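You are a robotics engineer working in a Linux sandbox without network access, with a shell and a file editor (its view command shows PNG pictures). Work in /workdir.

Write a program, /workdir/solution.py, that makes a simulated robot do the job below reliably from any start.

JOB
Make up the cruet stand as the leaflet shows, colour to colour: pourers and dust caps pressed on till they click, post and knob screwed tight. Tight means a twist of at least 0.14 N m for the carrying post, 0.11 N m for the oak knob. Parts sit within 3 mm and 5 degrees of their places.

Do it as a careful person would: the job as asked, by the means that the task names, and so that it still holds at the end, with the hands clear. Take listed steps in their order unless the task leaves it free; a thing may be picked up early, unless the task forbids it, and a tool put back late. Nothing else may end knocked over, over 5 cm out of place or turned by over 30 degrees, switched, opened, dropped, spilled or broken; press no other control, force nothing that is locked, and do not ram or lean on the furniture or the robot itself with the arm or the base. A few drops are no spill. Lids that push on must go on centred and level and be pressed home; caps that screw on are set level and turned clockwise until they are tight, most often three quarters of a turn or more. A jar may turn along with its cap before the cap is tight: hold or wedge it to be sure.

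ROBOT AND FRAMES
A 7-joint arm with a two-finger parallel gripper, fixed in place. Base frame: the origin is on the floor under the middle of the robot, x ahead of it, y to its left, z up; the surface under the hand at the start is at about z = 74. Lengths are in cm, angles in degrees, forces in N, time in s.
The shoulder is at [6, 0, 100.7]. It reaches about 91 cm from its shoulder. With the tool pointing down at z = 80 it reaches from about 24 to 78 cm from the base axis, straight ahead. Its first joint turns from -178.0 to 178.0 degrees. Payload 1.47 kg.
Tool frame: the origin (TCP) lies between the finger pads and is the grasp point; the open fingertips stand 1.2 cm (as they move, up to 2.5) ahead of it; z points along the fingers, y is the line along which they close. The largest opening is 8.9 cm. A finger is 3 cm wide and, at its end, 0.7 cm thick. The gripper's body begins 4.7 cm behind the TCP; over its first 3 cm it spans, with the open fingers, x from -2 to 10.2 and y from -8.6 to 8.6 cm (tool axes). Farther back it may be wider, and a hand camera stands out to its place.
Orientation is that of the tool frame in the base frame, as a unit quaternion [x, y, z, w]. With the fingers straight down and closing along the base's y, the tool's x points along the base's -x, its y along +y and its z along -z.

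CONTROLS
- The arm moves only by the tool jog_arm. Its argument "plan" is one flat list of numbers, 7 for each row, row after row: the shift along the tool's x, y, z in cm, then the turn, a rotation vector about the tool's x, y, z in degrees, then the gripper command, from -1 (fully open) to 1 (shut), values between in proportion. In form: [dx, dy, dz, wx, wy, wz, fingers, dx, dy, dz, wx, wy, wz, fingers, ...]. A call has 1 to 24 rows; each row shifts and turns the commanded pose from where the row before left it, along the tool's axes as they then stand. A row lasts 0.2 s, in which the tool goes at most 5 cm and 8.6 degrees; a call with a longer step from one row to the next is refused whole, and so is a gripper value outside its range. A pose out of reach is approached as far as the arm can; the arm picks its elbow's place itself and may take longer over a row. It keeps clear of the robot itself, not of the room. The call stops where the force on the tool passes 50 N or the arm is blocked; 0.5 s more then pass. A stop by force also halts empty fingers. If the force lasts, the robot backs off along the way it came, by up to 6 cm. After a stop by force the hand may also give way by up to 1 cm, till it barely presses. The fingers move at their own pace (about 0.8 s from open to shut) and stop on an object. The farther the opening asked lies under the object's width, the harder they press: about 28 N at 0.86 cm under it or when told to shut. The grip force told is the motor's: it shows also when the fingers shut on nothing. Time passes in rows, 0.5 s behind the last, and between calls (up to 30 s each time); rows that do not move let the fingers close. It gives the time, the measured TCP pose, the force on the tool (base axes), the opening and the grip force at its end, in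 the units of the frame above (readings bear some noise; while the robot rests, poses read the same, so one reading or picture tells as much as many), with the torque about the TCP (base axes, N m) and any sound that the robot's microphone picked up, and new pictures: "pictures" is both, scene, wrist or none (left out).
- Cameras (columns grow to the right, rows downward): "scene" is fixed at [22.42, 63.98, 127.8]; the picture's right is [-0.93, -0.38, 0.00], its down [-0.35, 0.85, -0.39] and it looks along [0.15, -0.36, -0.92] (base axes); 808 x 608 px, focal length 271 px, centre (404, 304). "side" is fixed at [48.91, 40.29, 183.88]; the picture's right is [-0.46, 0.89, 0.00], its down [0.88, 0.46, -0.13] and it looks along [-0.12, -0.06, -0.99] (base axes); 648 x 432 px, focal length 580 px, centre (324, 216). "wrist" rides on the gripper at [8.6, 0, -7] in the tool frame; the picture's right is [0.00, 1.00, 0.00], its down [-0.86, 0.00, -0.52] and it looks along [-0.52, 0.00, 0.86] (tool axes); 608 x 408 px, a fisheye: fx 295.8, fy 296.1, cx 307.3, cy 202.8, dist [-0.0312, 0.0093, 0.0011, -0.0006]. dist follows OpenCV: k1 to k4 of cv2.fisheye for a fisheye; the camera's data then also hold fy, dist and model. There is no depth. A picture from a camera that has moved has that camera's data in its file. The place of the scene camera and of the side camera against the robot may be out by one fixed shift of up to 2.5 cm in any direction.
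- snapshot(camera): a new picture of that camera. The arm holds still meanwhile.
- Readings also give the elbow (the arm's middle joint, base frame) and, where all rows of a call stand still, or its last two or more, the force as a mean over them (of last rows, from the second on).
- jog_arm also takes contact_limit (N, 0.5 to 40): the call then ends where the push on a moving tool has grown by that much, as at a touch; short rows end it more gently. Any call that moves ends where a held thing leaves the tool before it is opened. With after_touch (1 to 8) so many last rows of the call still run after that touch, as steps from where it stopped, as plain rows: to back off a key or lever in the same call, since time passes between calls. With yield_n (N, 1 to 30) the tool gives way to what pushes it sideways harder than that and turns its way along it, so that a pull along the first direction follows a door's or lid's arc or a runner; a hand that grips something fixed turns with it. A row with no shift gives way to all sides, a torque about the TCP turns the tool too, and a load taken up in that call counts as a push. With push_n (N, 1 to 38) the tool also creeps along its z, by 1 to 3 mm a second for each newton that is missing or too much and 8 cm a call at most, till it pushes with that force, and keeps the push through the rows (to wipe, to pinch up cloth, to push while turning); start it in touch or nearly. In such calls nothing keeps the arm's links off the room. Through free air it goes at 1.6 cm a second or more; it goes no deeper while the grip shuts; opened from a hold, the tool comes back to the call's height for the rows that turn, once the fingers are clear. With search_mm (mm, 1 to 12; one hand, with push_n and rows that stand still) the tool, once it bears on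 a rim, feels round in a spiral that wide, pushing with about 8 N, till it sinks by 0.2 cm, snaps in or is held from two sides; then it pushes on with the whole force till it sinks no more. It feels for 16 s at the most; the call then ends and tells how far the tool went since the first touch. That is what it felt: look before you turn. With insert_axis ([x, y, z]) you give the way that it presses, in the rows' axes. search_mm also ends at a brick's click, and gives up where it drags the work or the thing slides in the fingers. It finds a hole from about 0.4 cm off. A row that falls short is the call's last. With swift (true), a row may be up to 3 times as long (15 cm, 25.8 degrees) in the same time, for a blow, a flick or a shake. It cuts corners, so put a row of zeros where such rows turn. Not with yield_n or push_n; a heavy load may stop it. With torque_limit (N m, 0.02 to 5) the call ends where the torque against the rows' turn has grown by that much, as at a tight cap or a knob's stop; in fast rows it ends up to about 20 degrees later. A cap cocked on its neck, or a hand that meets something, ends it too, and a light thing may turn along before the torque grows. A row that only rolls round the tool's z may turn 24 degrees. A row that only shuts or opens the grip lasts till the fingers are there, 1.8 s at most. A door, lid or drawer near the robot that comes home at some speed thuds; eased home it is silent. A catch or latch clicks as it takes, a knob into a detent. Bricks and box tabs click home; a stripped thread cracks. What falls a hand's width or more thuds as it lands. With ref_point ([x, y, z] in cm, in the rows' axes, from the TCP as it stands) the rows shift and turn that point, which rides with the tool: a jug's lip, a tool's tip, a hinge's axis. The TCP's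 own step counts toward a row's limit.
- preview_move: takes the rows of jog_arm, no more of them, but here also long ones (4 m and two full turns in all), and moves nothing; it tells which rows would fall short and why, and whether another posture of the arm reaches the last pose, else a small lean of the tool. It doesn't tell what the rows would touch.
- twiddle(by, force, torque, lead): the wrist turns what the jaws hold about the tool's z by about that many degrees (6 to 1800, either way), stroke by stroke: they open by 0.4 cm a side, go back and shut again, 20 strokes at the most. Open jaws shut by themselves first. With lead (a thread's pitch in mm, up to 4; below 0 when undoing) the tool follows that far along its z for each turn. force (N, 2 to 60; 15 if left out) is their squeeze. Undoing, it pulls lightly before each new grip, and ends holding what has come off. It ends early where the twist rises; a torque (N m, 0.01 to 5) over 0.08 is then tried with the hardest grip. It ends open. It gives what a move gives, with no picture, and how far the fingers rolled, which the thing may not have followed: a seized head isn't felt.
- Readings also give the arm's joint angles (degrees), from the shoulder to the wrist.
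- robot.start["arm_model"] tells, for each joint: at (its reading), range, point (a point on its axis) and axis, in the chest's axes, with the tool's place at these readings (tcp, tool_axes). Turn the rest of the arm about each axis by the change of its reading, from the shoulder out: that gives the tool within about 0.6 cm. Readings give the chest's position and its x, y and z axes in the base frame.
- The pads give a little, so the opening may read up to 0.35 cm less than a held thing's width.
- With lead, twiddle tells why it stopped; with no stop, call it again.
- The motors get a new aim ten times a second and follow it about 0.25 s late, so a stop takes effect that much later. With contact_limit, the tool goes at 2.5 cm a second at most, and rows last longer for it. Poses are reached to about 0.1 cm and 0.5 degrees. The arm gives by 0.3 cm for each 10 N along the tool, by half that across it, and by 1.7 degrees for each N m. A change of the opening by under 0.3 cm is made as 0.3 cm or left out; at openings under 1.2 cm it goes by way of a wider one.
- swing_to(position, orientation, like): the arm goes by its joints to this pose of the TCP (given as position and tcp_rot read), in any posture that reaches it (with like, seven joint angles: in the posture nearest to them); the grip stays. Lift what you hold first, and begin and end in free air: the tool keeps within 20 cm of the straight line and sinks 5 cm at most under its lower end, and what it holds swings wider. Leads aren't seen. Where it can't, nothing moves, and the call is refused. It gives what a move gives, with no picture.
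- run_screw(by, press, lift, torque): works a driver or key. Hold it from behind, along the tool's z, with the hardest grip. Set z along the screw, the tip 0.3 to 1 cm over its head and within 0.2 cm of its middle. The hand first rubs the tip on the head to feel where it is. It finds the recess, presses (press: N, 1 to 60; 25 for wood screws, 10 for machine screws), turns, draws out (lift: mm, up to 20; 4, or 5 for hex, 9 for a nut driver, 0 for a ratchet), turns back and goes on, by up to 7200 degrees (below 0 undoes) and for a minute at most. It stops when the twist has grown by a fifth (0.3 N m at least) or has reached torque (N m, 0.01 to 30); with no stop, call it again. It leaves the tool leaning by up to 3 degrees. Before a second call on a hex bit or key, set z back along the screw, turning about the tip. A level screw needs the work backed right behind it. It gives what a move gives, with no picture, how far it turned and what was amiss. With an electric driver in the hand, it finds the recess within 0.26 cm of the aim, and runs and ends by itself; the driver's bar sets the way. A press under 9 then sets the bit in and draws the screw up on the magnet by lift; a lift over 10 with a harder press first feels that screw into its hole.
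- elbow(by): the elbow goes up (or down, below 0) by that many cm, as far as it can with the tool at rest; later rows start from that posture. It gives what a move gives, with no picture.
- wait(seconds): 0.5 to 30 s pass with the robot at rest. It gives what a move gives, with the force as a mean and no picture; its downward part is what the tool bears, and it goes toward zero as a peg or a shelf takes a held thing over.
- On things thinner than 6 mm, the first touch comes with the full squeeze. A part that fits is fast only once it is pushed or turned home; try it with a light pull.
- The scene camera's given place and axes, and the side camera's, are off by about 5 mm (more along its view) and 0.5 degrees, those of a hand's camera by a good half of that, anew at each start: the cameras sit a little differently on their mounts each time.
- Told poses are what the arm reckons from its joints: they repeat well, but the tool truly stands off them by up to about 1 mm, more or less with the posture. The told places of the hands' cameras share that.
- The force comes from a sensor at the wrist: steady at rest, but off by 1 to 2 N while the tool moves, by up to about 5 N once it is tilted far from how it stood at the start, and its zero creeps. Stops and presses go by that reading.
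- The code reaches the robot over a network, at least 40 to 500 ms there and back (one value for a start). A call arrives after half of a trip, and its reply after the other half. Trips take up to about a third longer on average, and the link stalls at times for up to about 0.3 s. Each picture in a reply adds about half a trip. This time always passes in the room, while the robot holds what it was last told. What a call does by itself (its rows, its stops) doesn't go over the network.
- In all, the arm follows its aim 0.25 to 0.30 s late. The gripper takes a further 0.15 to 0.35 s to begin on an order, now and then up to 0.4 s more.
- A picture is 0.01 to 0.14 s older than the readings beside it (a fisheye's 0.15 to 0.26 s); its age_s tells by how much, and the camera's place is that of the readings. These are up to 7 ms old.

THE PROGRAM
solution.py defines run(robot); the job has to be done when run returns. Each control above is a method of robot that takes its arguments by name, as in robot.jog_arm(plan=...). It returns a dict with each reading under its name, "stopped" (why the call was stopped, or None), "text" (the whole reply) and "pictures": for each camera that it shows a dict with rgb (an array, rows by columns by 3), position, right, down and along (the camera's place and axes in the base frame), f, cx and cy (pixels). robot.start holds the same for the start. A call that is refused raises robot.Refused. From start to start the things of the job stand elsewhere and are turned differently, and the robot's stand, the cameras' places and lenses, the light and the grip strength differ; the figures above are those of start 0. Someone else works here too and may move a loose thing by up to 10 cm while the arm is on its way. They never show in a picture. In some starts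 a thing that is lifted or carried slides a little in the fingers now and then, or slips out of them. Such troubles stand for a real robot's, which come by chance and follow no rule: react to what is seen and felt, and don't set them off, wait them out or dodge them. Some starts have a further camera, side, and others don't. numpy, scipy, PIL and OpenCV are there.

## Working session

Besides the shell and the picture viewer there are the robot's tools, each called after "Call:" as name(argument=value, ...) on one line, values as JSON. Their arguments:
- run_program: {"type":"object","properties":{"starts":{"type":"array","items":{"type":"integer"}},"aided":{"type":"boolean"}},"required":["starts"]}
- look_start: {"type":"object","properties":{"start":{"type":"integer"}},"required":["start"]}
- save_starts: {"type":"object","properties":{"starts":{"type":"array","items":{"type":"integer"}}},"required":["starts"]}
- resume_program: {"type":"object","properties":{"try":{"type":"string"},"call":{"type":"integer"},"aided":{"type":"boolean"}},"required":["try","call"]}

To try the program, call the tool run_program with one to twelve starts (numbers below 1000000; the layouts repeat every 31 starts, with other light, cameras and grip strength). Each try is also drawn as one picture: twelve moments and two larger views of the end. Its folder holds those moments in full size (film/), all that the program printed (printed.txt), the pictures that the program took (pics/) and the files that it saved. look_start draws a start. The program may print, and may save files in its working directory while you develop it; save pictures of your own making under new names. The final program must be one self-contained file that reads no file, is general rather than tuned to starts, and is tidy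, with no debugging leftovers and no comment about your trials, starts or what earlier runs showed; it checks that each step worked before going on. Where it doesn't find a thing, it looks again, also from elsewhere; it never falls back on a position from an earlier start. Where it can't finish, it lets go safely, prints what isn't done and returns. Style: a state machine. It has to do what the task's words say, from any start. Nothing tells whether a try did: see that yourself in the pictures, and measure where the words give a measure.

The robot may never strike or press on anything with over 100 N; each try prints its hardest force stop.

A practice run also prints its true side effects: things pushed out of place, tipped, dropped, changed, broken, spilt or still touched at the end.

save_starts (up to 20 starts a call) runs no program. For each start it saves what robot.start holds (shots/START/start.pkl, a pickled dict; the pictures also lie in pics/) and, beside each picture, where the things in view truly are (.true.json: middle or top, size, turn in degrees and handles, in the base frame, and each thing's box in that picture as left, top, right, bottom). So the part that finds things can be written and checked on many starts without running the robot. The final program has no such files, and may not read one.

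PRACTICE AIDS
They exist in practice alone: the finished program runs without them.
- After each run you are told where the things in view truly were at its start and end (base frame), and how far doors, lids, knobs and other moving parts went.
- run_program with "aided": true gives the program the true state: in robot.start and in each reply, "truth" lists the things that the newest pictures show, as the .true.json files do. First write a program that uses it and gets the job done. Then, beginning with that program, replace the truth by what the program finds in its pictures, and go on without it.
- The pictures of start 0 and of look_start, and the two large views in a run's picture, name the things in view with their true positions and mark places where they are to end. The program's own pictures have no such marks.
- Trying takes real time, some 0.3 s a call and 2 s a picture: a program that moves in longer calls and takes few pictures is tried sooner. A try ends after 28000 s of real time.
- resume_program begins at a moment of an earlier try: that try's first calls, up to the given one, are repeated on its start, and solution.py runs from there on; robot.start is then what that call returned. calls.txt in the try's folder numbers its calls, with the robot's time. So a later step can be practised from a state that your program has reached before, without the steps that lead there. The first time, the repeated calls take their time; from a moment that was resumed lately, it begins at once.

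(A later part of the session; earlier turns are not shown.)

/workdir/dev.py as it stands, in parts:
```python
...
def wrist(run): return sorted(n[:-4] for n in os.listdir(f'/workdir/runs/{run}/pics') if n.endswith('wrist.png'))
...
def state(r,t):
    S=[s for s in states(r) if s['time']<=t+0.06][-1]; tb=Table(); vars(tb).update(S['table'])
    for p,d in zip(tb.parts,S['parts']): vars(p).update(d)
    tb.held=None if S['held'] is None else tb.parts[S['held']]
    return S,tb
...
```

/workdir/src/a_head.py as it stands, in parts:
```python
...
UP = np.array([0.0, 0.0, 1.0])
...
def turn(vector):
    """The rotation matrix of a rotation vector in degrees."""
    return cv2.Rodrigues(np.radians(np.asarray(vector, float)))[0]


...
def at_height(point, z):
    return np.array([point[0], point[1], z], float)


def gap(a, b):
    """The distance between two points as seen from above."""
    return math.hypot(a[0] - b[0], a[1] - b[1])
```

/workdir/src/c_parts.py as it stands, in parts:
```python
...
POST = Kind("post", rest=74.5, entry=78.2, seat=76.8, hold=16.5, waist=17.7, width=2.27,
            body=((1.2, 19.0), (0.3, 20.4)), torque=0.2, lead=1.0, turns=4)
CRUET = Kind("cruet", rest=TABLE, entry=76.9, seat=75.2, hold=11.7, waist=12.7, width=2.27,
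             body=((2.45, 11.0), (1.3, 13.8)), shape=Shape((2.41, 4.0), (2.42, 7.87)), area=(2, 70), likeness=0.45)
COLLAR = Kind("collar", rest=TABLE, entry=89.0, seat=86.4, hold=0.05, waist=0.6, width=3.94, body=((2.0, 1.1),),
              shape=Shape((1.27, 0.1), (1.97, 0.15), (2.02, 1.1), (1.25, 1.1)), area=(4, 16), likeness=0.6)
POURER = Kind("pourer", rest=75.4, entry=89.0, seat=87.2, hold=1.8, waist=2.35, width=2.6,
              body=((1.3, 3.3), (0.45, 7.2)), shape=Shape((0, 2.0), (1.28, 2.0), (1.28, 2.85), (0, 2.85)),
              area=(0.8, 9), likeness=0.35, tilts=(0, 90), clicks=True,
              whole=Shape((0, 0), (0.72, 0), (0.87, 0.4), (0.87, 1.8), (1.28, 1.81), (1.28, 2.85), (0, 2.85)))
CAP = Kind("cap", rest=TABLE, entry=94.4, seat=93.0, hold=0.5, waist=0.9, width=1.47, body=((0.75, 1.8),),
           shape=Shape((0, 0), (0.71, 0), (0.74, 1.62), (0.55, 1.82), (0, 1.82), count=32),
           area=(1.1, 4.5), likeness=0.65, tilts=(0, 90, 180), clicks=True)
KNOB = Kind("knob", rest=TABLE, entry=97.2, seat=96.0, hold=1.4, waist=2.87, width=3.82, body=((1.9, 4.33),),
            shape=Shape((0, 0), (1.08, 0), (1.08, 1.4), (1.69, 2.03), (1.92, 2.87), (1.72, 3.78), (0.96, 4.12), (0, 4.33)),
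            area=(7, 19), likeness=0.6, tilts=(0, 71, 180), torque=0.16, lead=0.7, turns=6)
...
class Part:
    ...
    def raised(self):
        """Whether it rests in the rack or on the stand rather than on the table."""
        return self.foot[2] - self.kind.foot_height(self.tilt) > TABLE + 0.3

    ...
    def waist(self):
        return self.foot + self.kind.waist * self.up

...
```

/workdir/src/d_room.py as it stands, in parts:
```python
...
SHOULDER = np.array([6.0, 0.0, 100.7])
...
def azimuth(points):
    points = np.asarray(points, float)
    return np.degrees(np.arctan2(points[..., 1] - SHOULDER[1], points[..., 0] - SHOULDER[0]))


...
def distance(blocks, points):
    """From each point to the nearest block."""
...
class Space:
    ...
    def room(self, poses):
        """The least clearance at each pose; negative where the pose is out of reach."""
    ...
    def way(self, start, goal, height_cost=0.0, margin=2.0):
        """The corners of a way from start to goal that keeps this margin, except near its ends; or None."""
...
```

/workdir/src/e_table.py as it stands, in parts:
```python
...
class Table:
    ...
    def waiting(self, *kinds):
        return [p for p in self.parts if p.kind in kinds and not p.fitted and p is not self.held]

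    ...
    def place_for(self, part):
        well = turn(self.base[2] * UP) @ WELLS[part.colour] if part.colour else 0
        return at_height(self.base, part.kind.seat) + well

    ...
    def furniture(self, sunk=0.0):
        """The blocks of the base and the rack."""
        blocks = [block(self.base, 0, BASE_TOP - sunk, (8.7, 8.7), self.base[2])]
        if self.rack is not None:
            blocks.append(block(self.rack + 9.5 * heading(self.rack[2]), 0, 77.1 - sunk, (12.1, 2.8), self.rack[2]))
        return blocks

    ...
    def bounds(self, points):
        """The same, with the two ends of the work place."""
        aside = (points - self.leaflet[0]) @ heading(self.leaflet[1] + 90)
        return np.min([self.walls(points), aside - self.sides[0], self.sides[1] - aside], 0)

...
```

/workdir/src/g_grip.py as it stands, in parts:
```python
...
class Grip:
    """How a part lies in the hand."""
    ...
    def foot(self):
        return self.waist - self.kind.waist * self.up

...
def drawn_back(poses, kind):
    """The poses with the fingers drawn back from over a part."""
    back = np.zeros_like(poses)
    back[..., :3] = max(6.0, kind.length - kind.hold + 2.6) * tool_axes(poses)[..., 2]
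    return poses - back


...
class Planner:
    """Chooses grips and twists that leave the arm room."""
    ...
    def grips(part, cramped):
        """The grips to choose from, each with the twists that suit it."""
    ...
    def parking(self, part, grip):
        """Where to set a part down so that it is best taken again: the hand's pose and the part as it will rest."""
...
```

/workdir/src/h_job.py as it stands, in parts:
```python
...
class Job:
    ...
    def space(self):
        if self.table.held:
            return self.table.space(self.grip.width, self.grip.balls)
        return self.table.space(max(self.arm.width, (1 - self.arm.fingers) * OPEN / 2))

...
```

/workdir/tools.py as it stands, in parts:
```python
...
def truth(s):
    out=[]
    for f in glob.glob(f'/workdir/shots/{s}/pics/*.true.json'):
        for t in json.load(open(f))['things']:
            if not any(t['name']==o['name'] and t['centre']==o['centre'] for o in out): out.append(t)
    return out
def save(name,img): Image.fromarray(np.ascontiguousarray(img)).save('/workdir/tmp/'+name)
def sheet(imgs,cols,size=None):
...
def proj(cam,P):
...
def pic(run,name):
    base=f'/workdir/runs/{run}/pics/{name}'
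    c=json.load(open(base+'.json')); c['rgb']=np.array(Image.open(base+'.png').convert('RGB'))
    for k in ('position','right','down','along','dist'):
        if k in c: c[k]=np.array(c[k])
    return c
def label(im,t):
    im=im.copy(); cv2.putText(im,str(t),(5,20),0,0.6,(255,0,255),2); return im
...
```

```bash
cd /workdir; grep -n "collar (blue)" runs/030_start44/log.txt | cut -c1-420 | head -20; sed -n '370,385p' runs/030_start44/calls.txt | cut -c1-400
```

```text
47:t760.9 approach>take collar (blue) q3 -6 n1 cpu0 pitch 0 twist 20 cost 3.3 foot [26.47 46.54 74.  ] err [-0.07 -0.14 -0.05] tilt 0
48:t767.5 take>carry collar (blue) q3 -7 n3 cpu0 w 3.96 g 28.2 F [-0.1, -0.4, -0.8] foot [26.47 46.54 76.02] err [-0.07 -0.04  0.03] tilt 0
49:t0 FAKE-SLIDE collar (blue) 0.9
50:t771.5 carry>park collar (blue) q3 3 n1 cpu0 w 3.96 g 28.0 F [0.2, -0.6, -0.5] foot [ 8.42 55.82 90.99] err [-0.02 -0.12 -0.94] tilt 0 !! <see_held [-0.12 -0.07  0.52 -1.19] [0.09] !!>
51:t783.4 park>inspect collar (blue) q3 -7 n4 cpu0 foot [33.52 45.19 74.  ] err [ 0.08  0.01 -0.05] tilt 0
52:t799.6 inspect>take collar (blue) q3 -20 n4 cpu1 foot [33.56 45.33 74.  ] err [ 0.04 -0.13 -0.05] tilt 0
53:t814.3 take>carry collar (blue) q3 -1 n7 cpu0 w 3.96 g 27.9 F [-0.2, -0.3, -0.6] foot [33.52 45.32 76.07] err [-0.12 -0.12 -0.02] tilt 1
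54:t818.4 carry>insert collar (blue) q3 10 n1 cpu0 w 3.96 g 27.8 F [0.0, -0.5, -0.7] foot [ 8.42 55.76 90.89] err [-0.02 -0.06 -0.04] tilt 0 aim [-0.03 -0.01] tw 0.0 P 0 <see_held [-0.02  0.04  0.07  1.66] [0.7]>
55:t827.1 insert>carry collar (blue) q3 11 n3 cpu0 w 3.92 g 27.4 F [0.0, -0.1, -0.9] foot [ 8.39 55.78 91.05] err [ 0.01 -0.08  0.  ] tilt 0
56:t828.8 carry>insert collar (blue) q3 11 n1 cpu0 w 3.92 g 27.9 F [0.1, -0.5, -0.6] foot [ 8.4  55.79 90.9 ] err [ 0.   -0.09 -0.05] tilt 0 aim [-0.03 -0.02] tw 0.0 P 0 <see_held [-0.02  0.    0.05  1.53] [0.7]>
57:t837.6 insert>park collar (blue) q3 12 n3 cpu0 w 3.92 g 27.9 F [0.3, -0.3, -0.4] foot [ 8.33 55.81 91.06] err [-0.03 -0.11 -0.01] tilt 0
58:t846.7 park>inspect collar (blue) q3 -1 n4 cpu0 foot [33.52 45.19 74.  ] err [-0.02 -0.09 -0.05] tilt 0 <touch z76.56>
59:t862.8 inspect>take collar (blue) q3 -12 n4 cpu0 foot [33.54 45.23 74.  ] err [-0.04 -0.13 -0.05] tilt 0
60:t873.9 take>carry collar (blue) q3 4 n4 cpu0 w 3.92 g 28.1 F [-0.1, 0.2, -0.8] foot [33.54 45.23 75.98] err [-0.04 -0.03 -0.03] tilt 0
61:t878.0 carry>insert collar (blue) q3 20 n1 cpu0 w 3.92 g 27.3 F [0.2, -0.5, -0.6] foot [ 8.38 55.79 91.01] err [ 0.02 -0.09  0.04] tilt 0 aim [-0.01 -0.  ] tw 0.0 P -0 <see_held [-0.04  0.02  0.04  1.65] [0.69]>
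62:t889.9 insert>carry collar (blue) q3 18 n6 cpu0 w 3.92 g 27.6 F [-0.1, -0.4, -0.8] foot [ 8.38 55.76 91.05] err [ 0.02 -0.16 -0.  ] tilt 0
63:t891.5 carry>insert collar (blue) q3 18 n1 cpu0 w 3.92 g 27.9 F [0.3, -0.5, -1.0] foot [ 8.37 55.75 90.99] err [-0.07 -0.05 -0.04] tilt 0 aim [-0.03 -0.01] tw 0.0 P -0 <see_held [-0.03 -0.01  0.05  1.61] [0.69]>
64:t903.4 insert>park collar (blue) q3 18 n6 cpu0 w 3.92 g 27.5 F [0.2, -0.4, -1.3] foot [ 8.38 55.71 91.  ] err [ 0.02 -0.11  0.05] tilt 0
65:t912.0 park>inspect collar (blue) q3 5 n4 cpu0 foot [33.52 45.19 74.  ] err [-0.02  0.01 -0.05] tilt 0
66:t928.5 inspect>take collar (blue) q3 -7 n4 cpu1 foot [33.51 45.35 74.  ] err [-0.01 -0.15 -0.05] tilt 0
370 748.8 s jog_arm
371 754.0 s jog_arm
372 755.5 s jog_arm
373 757.1 s jog_arm
374 760.9 s jog_arm
375 764.5 s jog_arm
376 766.5 s jog_arm
377 767.5 s jog_arm
378 771.5 s jog_arm
379 775.6 s jog_arm
380 780.5 s jog_arm
381 781.7 s jog_arm
382 783.4 s jog_arm
383 788.2 s jog_arm
384 792.0 s jog_arm
385 795.8 s jog_arm
```

```bash
cd /workdir; cat > tmp/w1.py <<'E'
from dev import *
S,tb=state('030_start44',771.5); p=tb.parts[S['part']]; pl=Planner(tb)
K={k.name:k for k in (POST,CRUET,COLLAR,POURER,CAP,KNOB)}
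g=Grip(**dict(S['grip'],kind=K[S['grip']['kind']]))
print(g)
place=tb.place_for(p)
start=g.pose(at_height(place,p.kind.entry+2),S['job']['twist'])
print(start)
pose,rest=pl.parking(p,g)
sp=tb.space(g.width,g.balls)
print(sp.room(start[None]))
w=sp.way(start,raised(pose,5),0.1,2.0); print(w)
for q in tb.parts: print(q,q.foot,q.fitted)
E
./p tmp/w1.py
```

```text
Grip(kind=Kind(name='collar', rest=74.0, entry=89.0, seat=86.4, hold=0.05, waist=0.6, width=3.94, body=((2.0, 1.1),), shape=<dev.Shape object at 0x7fc37c788910>, area=(4, 16), likeness=0.6, whole=None, tilts=(0,), torque=0, lead=0, turns=0, clicks=False), waist=array([-0.04216033,  0.        ,  1.02326378]), pitch=np.float64(0.30066114844039127), tilt=0, width=3.96, sure=False)
[ 8.42470758 55.82989448 92.62347093  0.          0.30066115]
[-2.]
[array([ 8.42470758, 55.82989448, 92.62347093,  0.        ,  0.30066115]), array([24.99604109, 50.42087056, 84.60783683,  0.        ,  0.30066115]), array([33.53702351, 45.21975344, 81.60783683,  0.        ,  0.30066115])]
post [ 4.15 60.77 76.8 ] True
cruet (blue) [ 8.37531497 55.78769324 75.2       ] True
cruet (red) [-0.99078634 56.60494772 75.2       ] True
cruet (yellow) [ 9.23693669 65.12792309 75.2       ] True
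cruet (green) [-0.25419363 65.9853519  75.2       ] True
collar (blue) [26.46607841 46.54110807 74.        ] False
collar (red) [28.81722857 55.067839   74.        ] False
collar (yellow) [ 9.23693669 65.12792309 86.4       ] True
collar (green) [-0.25419363 65.9853519  86.4       ] True
pourer (blue) [27.42488432 62.62410761 75.4       ] False
pourer (red) [18.42491698 62.64835533 75.4       ] False
pourer (yellow) [31.92486799 62.61198375 75.4       ] False
pourer (green) [22.92490065 62.63623147 75.4       ] False
cap (blue) [19.39483083 54.18634471 74.        ] False
cap (red) [28.73342995 69.40112417 74.        ] False
cap (yellow) [19.643126   49.08743748 74.        ] False
cap (green) [-4.95851921 48.56272528 74.        ] False
knob [-31.35905858  36.75064747  74.        ] False
```

```bash
cd /workdir; tail -12 runs/030_start49/log.txt | cut -c1-700; echo; cat runs/030_start49/printed.txt | head -5; cat > tmp/w2.py <<'E'
from dev import *
for r,t in (('030_start45',1109.2),('030_start48',1128.8),('030_start50',489.7)):
    S,tb=state(r,t); p=tb.parts[S['part']]; pl=Planner(tb)
    print(r,p,p.foot.round(1),p.tilt,round(p.yaw),'base',tb.base.round(1),'rack',tb.rack.round(1),'leaf',tb.leaflet, 'furn',distance(tb.furniture(),at_height(p.waist,74)), 'walls',tb.bounds(p.waist[None]))
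    rel=(p.waist-at_height(tb.base,0))@turn(tb.base[2]*UP); print('  rel base',rel.round(1),'az',azimuth(p.waist), 'r',gap(p.waist,SHOULDER))
    print('  near',[(str(q),round(gap(q.foot,p.waist),1),q.fitted) for q in tb.parts if q is not p and gap(q.foot,p.waist)<12])
    small = [q for q in tb.waiting(COLLAR, POURER, CAP, KNOB) if not q.racked]
    out=[]
    for grip,twists in pl.grips(p,True):
        sp=tb.space(grip.width+0.8,skip=[p]+small,sunk=0.8*p.raised)
        poses=grip.poses(p.waist,twists,grip.tilt); back=drawn_back(poses,p.kind)
        R=np.array([sp.room(x) for x in (poses,(poses+back)/2,back,raised(poses,p.lift))])
        i=R.min(0).argmax(); out.append((R.min(0)[i],poses[i].round(1),R[:,i].round(2)))
    for o in sorted(out,key=lambda o:-o[0])[:4]: print('   ',o)
E
./p tmp/w2.py
```

```text
t1323.1 approach cap (blue) EXC !! Stuck("the arm doesn't get to where it has to go") [-9.03 38.78 96.96 59.07 69.27] [0.6, -1.4, 0.8] 3.25 <!! short row 3 (row 3: the arm would meet the robot's body; short by 1.2 cm and 4.0 degrees)> <!! short row 1 (row 1: the arm would meet the robot's body; short by 1.1 cm and 0.0 degrees)> <!! short row 1> <!! short row 1 (row 1: the arm would meet the robot's body; short by 3.6 cm and 5.0 degrees)> <!! short row 3 (row 3: the arm would meet the robot's body; short by 1.2 cm and 4.0 degrees)> <!! short row 1 (row 1: the arm would meet the robot's body; short by 1.1 cm and 0.0 degrees)> <!! short row 1> <!! short row 1 (row 1: the arm would meet the robo
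t1337.1 approach cap (blue) EXC !! Stuck("the arm doesn't get to where it has to go") [-9.03 38.78 96.96 59.07 69.27] [0.6, -1.4, 0.8] 3.25 <!! short row 3 (row 3: the arm would meet the robot's body; short by 1.2 cm and 4.0 degrees)> <!! short row 1 (row 1: the arm would meet the robot's body; short by 1.1 cm and 0.0 degrees)> <!! short row 1> <!! short row 1 (row 1: the arm would meet the robot's body; short by 3.6 cm and 5.0 degrees)> <!! short row 3 (row 3: the arm would meet the robot's body; short by 1.2 cm and 4.0 degrees)> <!! short row 1 (row 1: the arm would meet the robot's body; short by 1.1 cm and 0.0 degrees)> <!! short row 1> <!! short row 1 (row 1: the arm would meet the robo
t1351.9 approach cap (blue) EXC !! Stuck("the arm doesn't get to where it has to go") [-9.03 38.78 96.96 59.12 69.23] [0.7, -1.4, 0.8] 3.25 <!! short row 3 (row 3: the arm would meet the robot's body; short by 1.2 cm and 4.0 degrees)> <!! short row 1 (row 1: the arm would meet the robot's body; short by 1.1 cm and 0.0 degrees)> <!! short row 1> <!! short row 3 (row 3: the arm would meet the robot's body; short by 1.8 cm and 5.0 degrees)> <!! short row 3 (row 3: the arm would meet the robot's body; short by 1.2 cm and 4.0 degrees)> <!! short row 1 (row 1: the arm would meet the robot's body; short by 1.1 cm and 0.0 degrees)> <!! short row 1> <!! short row 3 (row 3: the arm would meet the robo
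t1366.1 approach cap (blue) EXC !! Stuck("the arm doesn't get to where it has to go") [-9.03 38.78 96.96 59.07 69.27] [0.7, -1.4, 0.9] 3.25 <!! short row 3 (row 3: the arm would meet the robot's body; short by 1.2 cm and 4.0 degrees)> <!! short row 1 (row 1: the arm would meet the robot's body; short by 1.1 cm and 0.0 degrees)> <!! short row 1> <!! short row 1 (row 1: the arm would meet the robot's body; short by 3.7 cm and 3.0 degrees)> <!! short row 3 (row 3: the arm would meet the robot's body; short by 1.2 cm and 4.0 degrees)> <!! short row 1 (row 1: the arm would meet the robot's body; short by 1.1 cm and 0.0 degrees)> <!! short row 1> <!! short row 1 (row 1: the arm would meet the robo
t1379.8 approach cap (blue) EXC !! Stuck("the arm doesn't get to where it has to go") [-9.03 38.78 96.96 59.07 69.27] [0.8, -1.6, 0.8] 3.25 <!! short row 3 (row 3: the arm would meet the robot's body; short by 1.2 cm and 4.0 degrees)> <!! short row 1 (row 1: the arm would meet the robot's body; short by 1.1 cm and 0.0 degrees)> <!! short row 1> <!! short row 1 (row 1: the arm would meet the robot's body; short by 3.5 cm and 5.0 degrees)> <!! short row 3 (row 3: the arm would meet the robot's body; short by 1.2 cm and 4.0 degrees)> <!! short row 1 (row 1: the arm would meet the robot's body; short by 1.1 cm and 0.0 degrees)> <!! short row 1> <!! short row 1 (row 1: the arm would meet the robo
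t1394.4 approach cap (blue) EXC !! Stuck("the arm doesn't get to where it has to go") [-9.03 38.78 96.96 59.07 69.27] [0.9, -1.4, 0.8] 3.25 <!! short row 3 (row 3: the arm would meet the robot's body; short by 1.2 cm and 4.0 degrees)> <!! short row 1 (row 1: the arm would meet the robot's body; short by 1.1 cm and 0.0 degrees)> <!! short row 1> <!! short row 1 (row 1: the arm would meet the robot's body; short by 3.7 cm and 3.0 degrees)> <!! short row 3 (row 3: the arm would meet the robot's body; short by 1.2 cm and 4.0 degrees)> <!! short row 1 (row 1: the arm would meet the robot's body; short by 1.1 cm and 0.0 degrees)> <!! short row 1> <!! short row 1 (row 1: the arm would meet the robo
t1408.2 approach cap (blue) EXC !! Stuck("the arm doesn't get to where it has to go") [-9.03 38.78 96.96 59.07 69.27] [0.7, -1.5, 0.6] 3.25 <!! short row 3 (row 3: the arm would meet the robot's body; short by 1.2 cm and 4.0 degrees)> <!! short row 1 (row 1: the arm would meet the robot's body; short by 1.1 cm and 0.0 degrees)> <!! short row 1> <!! short row 1 (row 1: the arm would meet the robot's body; short by 3.5 cm and 5.0 degrees)> <!! short row 3 (row 3: the arm would meet the robot's body; short by 1.2 cm and 4.0 degrees)> <!! short row 1 (row 1: the arm would meet the robot's body; short by 1.1 cm and 0.0 degrees)> <!! short row 1> <!! short row 1 (row 1: the arm would meet the robo
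t1422.1 approach cap (blue) EXC !! Stuck("the arm doesn't get to where it has to go") [-9.03 38.78 96.96 59.07 69.27] [0.8, -1.2, 0.6] 3.25 <!! short row 3 (row 3: the arm would meet the robot's body; short by 1.2 cm and 4.0 degrees)> <!! short row 1 (row 1: the arm would meet the robot's body; short by 1.1 cm and 0.0 degrees)> <!! short row 1> <!! short row 1 (row 1: the arm would meet the robot's body; short by 3.6 cm and 5.0 degrees)> <!! short row 3 (row 3: the arm would meet the robot's body; short by 1.2 cm and 4.0 degrees)> <!! short row 1 (row 1: the arm would meet the robot's body; short by 1.1 cm and 0.0 degrees)> <!! short row 1> <!! short row 1 (row 1: the arm would meet the robo
t1435.9 approach cap (blue) EXC !! Stuck("the arm doesn't get to where it has to go") [-9.03 38.78 96.96 59.07 69.27] [0.6, -1.3, 0.7] 3.25 <!! short row 3 (row 3: the arm would meet the robot's body; short by 1.2 cm and 4.0 degrees)> <!! short row 1 (row 1: the arm would meet the robot's body; short by 1.1 cm and 0.0 degrees)> <!! short row 1> <!! short row 1 (row 1: the arm would meet the robot's body; short by 3.6 cm and 5.0 degrees)> <!! short row 3 (row 3: the arm would meet the robot's body; short by 1.2 cm and 4.0 degrees)> <!! short row 1 (row 1: the arm would meet the robot's body; short by 1.1 cm and 0.0 degrees)> <!! short row 1> <!! short row 1 (row 1: the arm would meet the robo
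t1449.5 approach cap (blue) EXC !! Stuck("the arm doesn't get to where it has to go") [-9.03 38.78 96.96 59.07 69.27] [0.5, -1.2, 0.5] 3.25 <!! short row 3 (row 3: the arm would meet the robot's body; short by 1.2 cm and 4.0 degrees)> <!! short row 1 (row 1: the arm would meet the robot's body; short by 1.1 cm and 0.0 degrees)> <!! short row 1> <!! short row 1 (row 1: the arm would meet the robot's body; short by 3.6 cm and 5.0 degrees)> <!! short row 3 (row 3: the arm would meet the robot's body; short by 1.2 cm and 4.0 degrees)> <!! short row 1 (row 1: the arm would meet the robot's body; short by 1.1 cm and 0.0 degrees)> <!! short row 1> <!! short row 1 (row 1: the arm would meet the robo
t1449.5 approach cap (blue) EXC !! Trouble('cap (blue): too many goes to reach it') [-9.03 38.78 96.96 59.07 69.27] [0.5, -1.2, 0.5] 3.25
t1451.8 finish>None cap (blue) q3 105 n170 cpu0  <!! short row 3 (row 3: the arm would meet the robot's body; short by 1.7 cm and 8.0 degrees)> <!! short row 1 (row 1: the arm would meet the robot's body; short by 1.2 cm and 0.0 degrees)>

Stopping: cap (blue): too many goes to reach it
Not done: cap (blue)
Not done: cap (red)
Not done: cap (yellow)
Not done: cap (green)
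030_start45 pourer (blue) [15.6 56.3 75.3] 90 142 base [ 2.4 50.7 -2.6] rack [16.5 62.8 -1.7] leaf (array([ 5.87470774, 74.24312366, 74.        ]), np.float64(91.20791845402847)) furn 2.3100114 walls [15.06096394]
  rel base [11.   7.6 75.3] az 82.3425439407287 r 58.28524195893881
  near [('cruet (yellow)', 6.8, np.True_), ('collar (yellow)', 6.8, np.True_), ('pourer (yellow)', 6.8, True)]
    (np.float64(-0.55), array([ 14.2,  57.4,  77.1, 120. , -30. ]), array([-0.55,  1.8 ,  4.2 , -0.09]))
    (np.float64(-0.55), array([ 14.3,  57.4,  77. , 120. , -25. ]), array([-0.55,  1.8 ,  3.81, -0.03]))
    (np.float64(-0.55), array([ 14.3,  57.4,  77. , 120. , -20. ]), array([-0.55,  1.75,  3.36, -0.13]))
    (np.float64(-0.55), array([ 14.3,  57.4,  77. , -60. ,  20. ]), array([-0.55,  1.75,  3.36, -0.13]))
030_start48 pourer (yellow) [ 5.5 64.8 75.3] 90 76 base [   5.7   55.5 -104.4] rack [24.8 62.5  2.5] leaf (array([ 4.6209771 , 72.65190432, 74.        ]), np.float64(90.24891338222169)) furn 2.6965685 walls [5.44668344]
  rel base [-11.4  -2.5  75.3] az 89.93133349903084 r 67.11950777201285
  near [('post', 11.5, True), ('cruet (red)', 7.1, np.True_), ('cruet (green)', 9.9, np.True_), ('collar (red)', 7.1, np.True_), ('collar (green)', 9.8, np.True_), ('pourer (red)', 7.1, True), ('pourer (green)', 9.9, True)]
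    (np.float64(-1.037050485610962), array([ 6.1, 67.1, 76.6, 13.8,  0. ]), array([-1.04, -0.2 ,  2.46, -0.3 ]))
    (np.float64(-1.4808665752410888), array([   6.1,   67.1,   76.6, -166.2,    0. ]), array([-1.48, -0.8 , -0.44, -1.48]))
    (np.float64(-3.244056463241577), array([   6. ,   66.9,   76.9, -166.2,  -10. ]), array([-3.24, -1.26, -1.16, -1.26]))
    (np.float64(-3.244056463241577), array([ 6. , 66.9, 76.9, 13.8, 10. ]), array([-3.24, -1.05, -0.25, -1.26]))
030_start50 collar (red) [38.3 14.7 74. ] 0 0 base [ 49.3  21.1 -89.5] rack [ 64.3  -1.2 -87.7] leaf (array([69.52061032,  7.86043625, 74.        ]), np.float64(0.14367756756925232)) furn 2.394597 walls [27.34195622]
  rel base [  6.3 -11.1  74.6] az 24.543828311093648 r 35.484109720602106
  near [('cruet (blue)', 6.6, np.True_), ('collar (blue)', 6.6, np.True_)]
    (np.float64(-0.19331245422363286), array([  37.9,   14.9,   76.8, -130. ,  -10. ]), array([-0.19,  0.94,  2.46, -0.1 ]))
    (np.float64(-0.2210910797119141), array([38. , 14.9, 76.7, 50. ,  8. ]), array([-0.22,  0.51,  1.63, -0.17]))
    (np.float64(-0.24773943424224854), array([38.3, 14.7, 76.6, 40. ,  0. ]), array([-0.25,  0.15,  1.29, -0.04]))
    (np.float64(-0.26353054046630864), array([38.1, 14.8, 76.6, 50. ,  4. ]), array([-0.26,  0.58,  1.75, -0.26]))
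```

```bash
cd /workdir; ls runs/030_start44; for d in runs/0{1,2}*; do if [ -f $d/log.txt ] && ! grep -q "FORCED\|FAKE" $d/log.txt; then n=$(grep -c "" $d/log.txt); s=$(grep "Slipped\|EXC" $d/log.txt | awk '{print $1,$2,$3,$4}' | head -4 | tr '\n' ';'); echo "$(basename $d) $n $s"; fi; done | awk '$2>60' | column -c 200 | cut -c1-220
```

```text
calls.txt
film
film.png
log.txt
pics
printed.txt
solution.py
start.pkl
states.pklbash: column: command not found
```

```bash
cd /workdir; for d in runs/0{1,2}*; do if [ -f $d/log.txt ] && ! grep -q "FORCED\|FAKE" $d/log.txt; then n=$(grep -c "" $d/log.txt); s=$(grep "Slipped\|EXC" $d/log.txt | awk '{print $1,$2,$3,$4}' | head -4 | tr '\n' ';'); echo "$(basename $d) $n $s"; fi; done | awk '$2>40' | cut -c1-200 | awk 'NF>2{print} {n++} END{print n,"runs"}'
```

```text
010_start3 71 press pourer (yellow) EXC;
014_start1 105 t731.2 approach cap (yellow);
020_start12 108 t238.7 carry cruet (blue);
020_start17 111 t365.9 carry collar (yellow);
020_start22 93 t701.3 carry cap (green);
020_start26 84 t691.5 push cap (yellow);
022_start12 113 t521.2 take pourer (green);
022_start22 64 t593.8 search pourer (yellow);
022_start26 64 t625.7 search pourer (yellow);
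027_start31 108 t323.8 carry collar (yellow);
47 runs
```

```bash
cd /workdir; grep -n "cruet" runs/030_start46/log.txt | tail -14 | cut -c1-260; ls runs/030_start46/pics | grep wrist.png | tail -40 | tr '\n' ' '
```

```text
29:t677.3 search>choose cruet (yellow) q3 4 n8 cpu1 
30:t677.3 choose>search cruet (yellow) q3 4 n0 cpu0 
31:t695.1 search>choose cruet (yellow) q3 -11 n8 cpu1 
32:t695.1 choose>search cruet (yellow) q3 -11 n0 cpu0 
33:t714.4 search>choose cruet (yellow) q3 3 n8 cpu1 
34:t714.4 choose>search cruet (yellow) q3 3 n0 cpu0 
35:t732.7 search>choose cruet (yellow) q3 -8 n8 cpu1 
36:t732.7 choose>search cruet (yellow) q3 -8 n0 cpu0 
37:t751.6 search>choose cruet (yellow) q3 2 n8 cpu1 
38:t751.6 choose>search cruet (yellow) q3 2 n0 cpu0 
39:t769.7 search>choose cruet (yellow) q3 -12 n8 cpu1 
40:t769.7 choose>search cruet (yellow) q3 -12 n0 cpu0 
41:t769.7 search cruet (yellow) EXC !! Trouble('cruet (yellow): too many goes to find it') [ 43.6   18.81 108.02   0.31  34.76] [0.5, -0.3, 0.1] 8.88
42:t773.2 finish>None cruet (yellow) q3 -14 n1 cpu0 
370_wrist.png 371_wrist.png 372_wrist.png 373_wrist.png 376_wrist.png 377_wrist.png 378_wrist.png 379_wrist.png 381_wrist.png 382_wrist.png 385_wrist.png 386_wrist.png 387_wrist.png 388_wrist.png 389_wrist.png 390_wrist.png 393_wrist.png 394_wrist.png 395_wrist.png 396_wrist.png 398_wrist.png 399_wrist.png 402_wrist.png 403_wrist.png 404_wrist.png 405_wrist.png 406_wrist.png 407_wrist.png 410_wrist.png 411_wrist.png 412_wrist.png 413_wrist.png 414_wrist.png 416_wrist.png 419_wrist.png 420_wrist.png 421_wrist.png 422_wrist.png 423_wrist.png 424_wrist.png 
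```

```bash
cd /workdir; sed -n '20,29p' runs/030_start46/log.txt | cut -c1-300; cat tools.py | head -60; cat > tmp/w3.py <<'E'
from dev import *
r='030_start46'; W=wrist(r); print(W[30:60])
E
./p tmp/w3.py
```

```text
t601.1 check>choose cruet (green) q3 29 n2 cpu0 err [ 0.14 -0.04 -0.  ] tilt 0 <sits [ 0.02 -0.07  0.09] [0.67]>
t604.3 approach>take cruet (yellow) q3 37 n1 cpu0 pitch 0 twist 0 cost 2.9 foot [ 4.78 57.3  74.  ] err [0.12 0.1  0.  ] tilt 0
t610.5 take>carry cruet (yellow) q3 36 n3 cpu0 w 2.29 g 22.5 F [0.3, 0.2, -2.8] foot [ 4.75 57.25 76.  ] err [ 0.05  0.05 -0.  ] tilt 0
t0 FORCED-SLIP cruet (yellow) [13.75 43.72 82.8 ] place [30.55 50.94 75.2 ]
t617.0 carry cruet (yellow) EXC !! Slipped() [ 14.14  43.12 100.37  -0.46   0.04] [0.2, -0.1, 0.0] 0.0 <thud !! F0.4 z97.35>
t621.4 slipped>inspect cruet (yellow) q3 33 n7 cpu0 foot [14.05 43.17 74.  ] err [  2.25 -16.47  -4.5 ] tilt 90 !!
t637.5 inspect>search cruet (yellow) q3 50 n4 cpu1 
t657.7 search>choose cruet (yellow) q3 -18 n8 cpu1 
t657.7 choose>search cruet (yellow) q3 -18 n0 cpu0 
t677.3 search>choose cruet (yellow) q3 4 n8 cpu1 
import pickle, json, glob, numpy as np, cv2
from PIL import Image
def load(s):
    return pickle.load(open(f'/workdir/shots/{s}/start.pkl','rb'))
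def truth(s):
    out=[]
    for f in glob.glob(f'/workdir/shots/{s}/pics/*.true.json'):
        for t in json.load(open(f))['things']:
            if not any(t['name']==o['name'] and t['centre']==o['centre'] for o in out): out.append(t)
    return out
def save(name,img): Image.fromarray(np.ascontiguousarray(img)).save('/workdir/tmp/'+name)
def sheet(imgs,cols,size=None):
    if size is None: size=(max(i.shape[1] for i in imgs),max(i.shape[0] for i in imgs))
    rows=(len(imgs)+cols-1)//cols
    S=np.zeros((rows*size[1],cols*size[0],3),np.uint8)
    for k,i in enumerate(imgs):
        f=min(size[0]/i.shape[1],size[1]/i.shape[0])
        j=cv2.resize(i,(int(i.shape[1]*f),int(i.shape[0]*f)),interpolation=cv2.INTER_AREA if f<1 else cv2.INTER_CUBIC)
        S[(k//cols)*size[1]:(k//cols)*size[1]+j.shape[0],(k%cols)*size[0]:(k%cols)*size[0]+j.shape[1]]=j
    return S
def proj(cam,P):
    P=np.asarray(P,float); d=P-np.asarray(cam['position'])
    x=d@np.asarray(cam['right']); y=d@np.asarray(cam['down']); z=d@np.asarray(cam['along'])
    if cam.get('model')=='fisheye':
        r=np.hypot(x,y); th=np.arctan2(r,z); k=cam['dist']
        td=th*(1+k[0]*th**2+k[1]*th**4+k[2]*th**6+k[3]*th**8); s=td/np.maximum(r,1e-9)
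        return np.stack([cam['cx']+cam['f']*x*s,cam['cy']+cam['fy']*y*s],-1)
    z=np.where(z>1e-3,z,1e-3)
    return np.stack([cam['cx']+cam['f']*x/z,cam['cy']+cam['f']*y/z],-1)
def ortho(cam,c,ang,w,h,res,z=74):
    u,v=np.meshgrid((np.arange(w)-w/2)*res,(h/2-np.arange(h))*res)
    ca,sa=np.cos(ang),np.sin(ang)
    P=np.stack([c[0]+ca*u-sa*v,c[1]+sa*u+ca*v,np.full_like(u,z)],-1)
    q=proj(cam,P).astype(np.float32)
    return cv2.remap(cam['rgb'],q[...,0],q[...,1],cv2.INTER_CUBIC)
def pic(run,name):
    base=f'/workdir/runs/{run}/pics/{name}'
    c=json.load(open(base+'.json')); c['rgb']=np.array(Image.open(base+'.png').convert('RGB'))
    for k in ('position','right','down','along','dist'):
        if k in c: c[k]=np.array(c[k])
    return c
def label(im,t):
    im=im.copy(); cv2.putText(im,str(t),(5,20),0,0.6,(255,0,255),2); return im
def elevation(cam,c,z0,z1,w,res,grid=1.0):
    """picture on the vertical plane through c that faces the camera, with a grid"""
    d=np.array(c[:2])-cam['position'][:2]; d/=np.linalg.norm(d); t=np.array([-d[1],d[0]])
    u,v=np.meshgrid(np.arange(-w,w,res),np.arange(z1,z0,-res))
    P=np.stack([c[0]-t[0]*u,c[1]-t[1]*u,v],-1)
    q=proj(cam,P).astype(np.float32)
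    im=cv2.remap(cam['rgb'],q[...,0],q[...,1],cv2.INTER_CUBIC)
    for z in np.arange(np.ceil(z0),z1,grid):
        y=min(int((z1-z)/res),im.shape[0]-1); im[y,::4]=(255,0,255); cv2.putText(im,f'{z:.0f}',(2,y-2),0,0.45,(0,0,255),1)
    for x in np.arange(-np.floor(w),w,grid):
        xx=min(int((x+w)/res),im.shape[1]-1); im[::4,xx]=(255,0,255)
    return im
def ray(cam,uv):
    uv=np.asarray(uv,float)
    x=(uv[...,0]-cam['cx'])/cam['f']; y=(uv[...,1]-cam['cy'])/cam.get('fy',cam['f'])
    if cam.get('model')=='fisheye':
        td=np.hypot(x,y); th=td.copy(); k=cam['dist']
['369_wrist', '370_wrist', '371_wrist', '372_wrist', '373_wrist', '376_wrist', '377_wrist', '378_wrist', '379_wrist', '381_wrist', '382_wrist', '385_wrist', '386_wrist', '387_wrist', '388_wrist', '389_wrist', '390_wrist', '393_wrist', '394_wrist', '395_wrist', '396_wrist', '398_wrist', '399_wrist', '402_wrist', '403_wrist', '404_wrist', '405_wrist', '406_wrist', '407_wrist', '410_wrist']
```

```bash
cd /workdir; cat > tmp/w3.py <<'E'
from dev import *
r='030_start46'; W=wrist(r)
P=np.array([16.3,26.7,76.4]); out=[]
for n in W[20:]:
    c=pic(r,n); q=proj(c,P); d=np.linalg.norm(P-c['position'])
    if 60<q[0]<550 and 60<q[1]<350: out.append((d,n))
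out.sort(); print(out[:8])
save('a.png',sheet([label(pic(r,n)['rgb'],n) for d,n in out[:4]],2))
E
./p tmp/w3.py
```

```text
[(np.float64(33.19957228640152), '361_wrist'), (np.float64(35.277461643377904), '363_wrist'), (np.float64(36.457170762416546), '362_wrist'), (np.float64(42.68519883987891), '405_wrist'), (np.float64(42.72176377445107), '388_wrist'), (np.float64(42.73066463325839), '421_wrist'), (np.float64(42.826406573514895), '371_wrist'), (np.float64(42.87652737804217), '422_wrist')]
```

View /workdir/tmp/a.png

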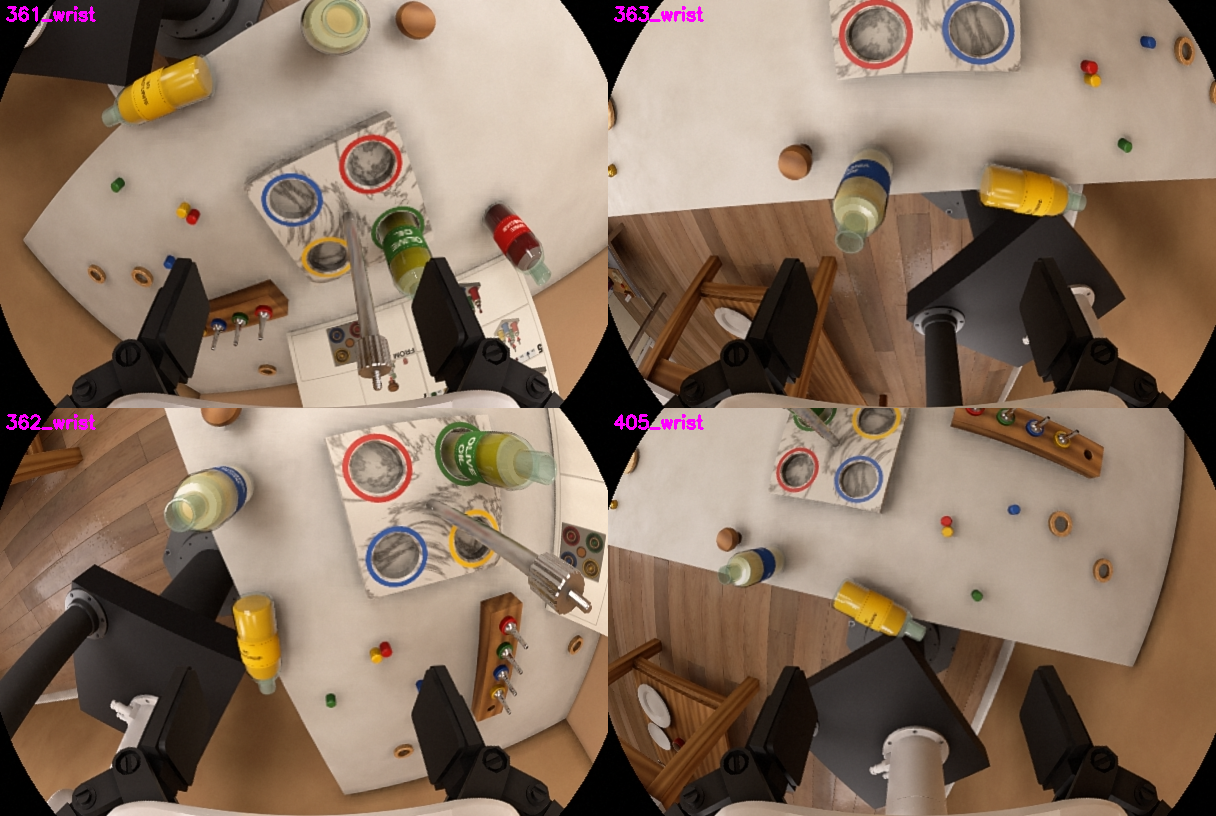

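```bash
cd /workdir; grep -n "cap (blue)" runs/030_start49/log.txt | head -12 | cut -c1-330; cat > tmp/w4.py <<'E'
from dev import *
L=[]
for s in range(31):
    try: T=truth(s)
    except Exception as e: continue
    for t in T:
        if any(k in t['name'] for k in('cruet','collar','pourer','cap','knob','post')) and 'stand' not in t['name']:
            a=azimuth(t['centre']); L.append((round(float(a)),round(gap(t['centre'],SHOULDER)),s,t['name']))
L.sort(); print(L[-14:]); print(L[:4])
E
./p tmp/w4.py
```

```text
112:t1268.2 approach cap (blue) EXC !! Stuck("the arm doesn't get to where it has to go") [-9.03 38.78 96.96 59.07 69.27] [0.8, -1.5, 0.7] 3.25 <!! short row 3 (row 3: the arm would meet the robot's body; short by 0.8 cm and 3.0 degrees)> <!! short row 1 (row 1: the arm would meet the robot's body; short by 0.4 cm and 0.0 degree
113:t1281.8 approach cap (blue) EXC !! Stuck("the arm doesn't get to where it has to go") [-9.03 38.78 96.96 59.12 69.23] [0.7, -1.4, 0.7] 3.25 <!! short row 3 (row 3: the arm would meet the robot's body; short by 1.2 cm and 4.0 degrees)> <!! short row 1 (row 1: the arm would meet the robot's body; short by 1.1 cm and 0.0 degree
114:t1295.5 approach cap (blue) EXC !! Stuck("the arm doesn't get to where it has to go") [-9.03 38.78 96.96 59.07 69.27] [0.7, -1.4, 0.8] 3.25 <!! short row 3 (row 3: the arm would meet the robot's body; short by 1.2 cm and 4.0 degrees)> <!! short row 1 (row 1: the arm would meet the robot's body; short by 1.1 cm and 0.0 degree
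115:t1309.3 approach cap (blue) EXC !! Stuck("the arm doesn't get to where it has to go") [-9.03 38.78 96.96 59.07 69.27] [0.7, -1.5, 0.8] 3.25 <!! short row 3 (row 3: the arm would meet the robot's body; short by 1.2 cm and 4.0 degrees)> <!! short row 1 (row 1: the arm would meet the robot's body; short by 1.1 cm and 0.0 degree
116:t1323.1 approach cap (blue) EXC !! Stuck("the arm doesn't get to where it has to go") [-9.03 38.78 96.96 59.07 69.27] [0.6, -1.4, 0.8] 3.25 <!! short row 3 (row 3: the arm would meet the robot's body; short by 1.2 cm and 4.0 degrees)> <!! short row 1 (row 1: the arm would meet the robot's body; short by 1.1 cm and 0.0 degree
117:t1337.1 approach cap (blue) EXC !! Stuck("the arm doesn't get to where it has to go") [-9.03 38.78 96.96 59.07 69.27] [0.6, -1.4, 0.8] 3.25 <!! short row 3 (row 3: the arm would meet the robot's body; short by 1.2 cm and 4.0 degrees)> <!! short row 1 (row 1: the arm would meet the robot's body; short by 1.1 cm and 0.0 degree
118:t1351.9 approach cap (blue) EXC !! Stuck("the arm doesn't get to where it has to go") [-9.03 38.78 96.96 59.12 69.23] [0.7, -1.4, 0.8] 3.25 <!! short row 3 (row 3: the arm would meet the robot's body; short by 1.2 cm and 4.0 degrees)> <!! short row 1 (row 1: the arm would meet the robot's body; short by 1.1 cm and 0.0 degree
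119:t1366.1 approach cap (blue) EXC !! Stuck("the arm doesn't get to where it has to go") [-9.03 38.78 96.96 59.07 69.27] [0.7, -1.4, 0.9] 3.25 <!! short row 3 (row 3: the arm would meet the robot's body; short by 1.2 cm and 4.0 degrees)> <!! short row 1 (row 1: the arm would meet the robot's body; short by 1.1 cm and 0.0 degree
120:t1379.8 approach cap (blue) EXC !! Stuck("the arm doesn't get to where it has to go") [-9.03 38.78 96.96 59.07 69.27] [0.8, -1.6, 0.8] 3.25 <!! short row 3 (row 3: the arm would meet the robot's body; short by 1.2 cm and 4.0 degrees)> <!! short row 1 (row 1: the arm would meet the robot's body; short by 1.1 cm and 0.0 degree
121:t1394.4 approach cap (blue) EXC !! Stuck("the arm doesn't get to where it has to go") [-9.03 38.78 96.96 59.07 69.27] [0.9, -1.4, 0.8] 3.25 <!! short row 3 (row 3: the arm would meet the robot's body; short by 1.2 cm and 4.0 degrees)> <!! short row 1 (row 1: the arm would meet the robot's body; short by 1.1 cm and 0.0 degree
122:t1408.2 approach cap (blue) EXC !! Stuck("the arm doesn't get to where it has to go") [-9.03 38.78 96.96 59.07 69.27] [0.7, -1.5, 0.6] 3.25 <!! short row 3 (row 3: the arm would meet the robot's body; short by 1.2 cm and 4.0 degrees)> <!! short row 1 (row 1: the arm would meet the robot's body; short by 1.1 cm and 0.0 degree
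123:t1422.1 approach cap (blue) EXC !! Stuck("the arm doesn't get to where it has to go") [-9.03 38.78 96.96 59.07 69.27] [0.8, -1.2, 0.6] 3.25 <!! short row 3 (row 3: the arm would meet the robot's body; short by 1.2 cm and 4.0 degrees)> <!! short row 1 (row 1: the arm would meet the robot's body; short by 1.1 cm and 0.0 degree
[(120, 53, 22, 'sunflower oil cruet'), (121, 71, 17, 'olive oil cruet'), (122, 48, 17, 'sunflower oil cruet'), (123, 54, 13, 'rice vinegar cruet'), (123, 58, 5, 'wine vinegar cruet'), (126, 36, 6, 'rice vinegar cruet'), (127, 69, 6, 'olive oil cruet'), (128, 47, 14, 'wine vinegar cruet'), (129, 47, 26, 'rice vinegar cruet'), (130, 41, 18, 'olive oil cruet'), (130, 63, 17, 'wine vinegar cruet'), (130, 72, 14, 'rice vinegar cruet'), (131, 60, 14, 'olive oil cruet'), (136, 60, 9, 'sunflower oil cruet')]
[(-63, 51, 7, 'red dust cap'), (-58, 50, 7, 'yellow dust cap'), (-57, 47, 29, 'cork drip collar'), (-54, 44, 28, 'cork drip collar')]
```

```bash
cd /workdir; sed -n '106,112p' runs/030_start49/log.txt | cut -c1-520
```

```text
t1204.9 inspect>take pourer (red) q3 -20 n4 cpu1 foot [31.04 42.25 75.3 ] T90 Y-15 err [-0.01  0.01  0.  ] tilt 90
t1216.8 take>carry pourer (red) q3 -10 n4 cpu0 w 2.6 g 27.8 F [0.0, -0.4, -0.2] foot [31.15 42.26 77.31] err [-0.11  0.04 -0.01] tilt 90
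t1222.4 carry>insert pourer (red) q3 22 n1 cpu0 w 2.6 g 28.0 F [0.1, -0.3, 0.2] foot [-5.7  41.87 97.53] err [-0.09  0.03 -0.04] tilt 70 aim [ 0.07 -0.1 ] tw 60.0 P 70 <see_held [-0.14  0.04  0.05 -1.06] [0.47]>
t1243.0 insert>press pourer (red) q3 80 n6 cpu0 w 2.6 g 27.8 F [0.4, -1.6, 1.6] foot [-2.54 44.71 87.49] err [ 0.04  0.09 -0.09] tilt 2 <!! short row 9 (row 9: the arm would meet the robot's body; short by 0.7 cm and 8.0 degrees)> <touch z90.49>
t1248.3 press>check pourer (red) q3 78 n4 cpu0 w 2.6 g 27.6 F [0.0, -3.5, 14.4] foot [-2.52 44.69 87.3 ] err [ 0.16  0.05 -0.1 ] tilt 0 <snap F14.4 z90.27>
t1253.3 check>choose pourer (red) q3 96 n3 cpu0 err [-0.   -0.18  0.  ] tilt 0
t1268.2 approach cap (blue) EXC !! Stuck("the arm doesn't get to where it has to go") [-9.03 38.78 96.96 59.07 69.27] [0.8, -1.5, 0.7] 3.25 <!! short row 3 (row 3: the arm would meet the robot's body; short by 0.8 cm and 3.0 degrees)> <!! short row 1 (row 1: the arm would meet the robot's body; short by 0.4 cm and 0.0 degrees)> <!! short row 1> <!! short row 1 (row 1: the arm would meet the robot's body; short by 3.6 cm and 5.0 degrees)> <!! short row 3 (row 3: the arm would meet the robot's body; short by 1.2 cm a
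```

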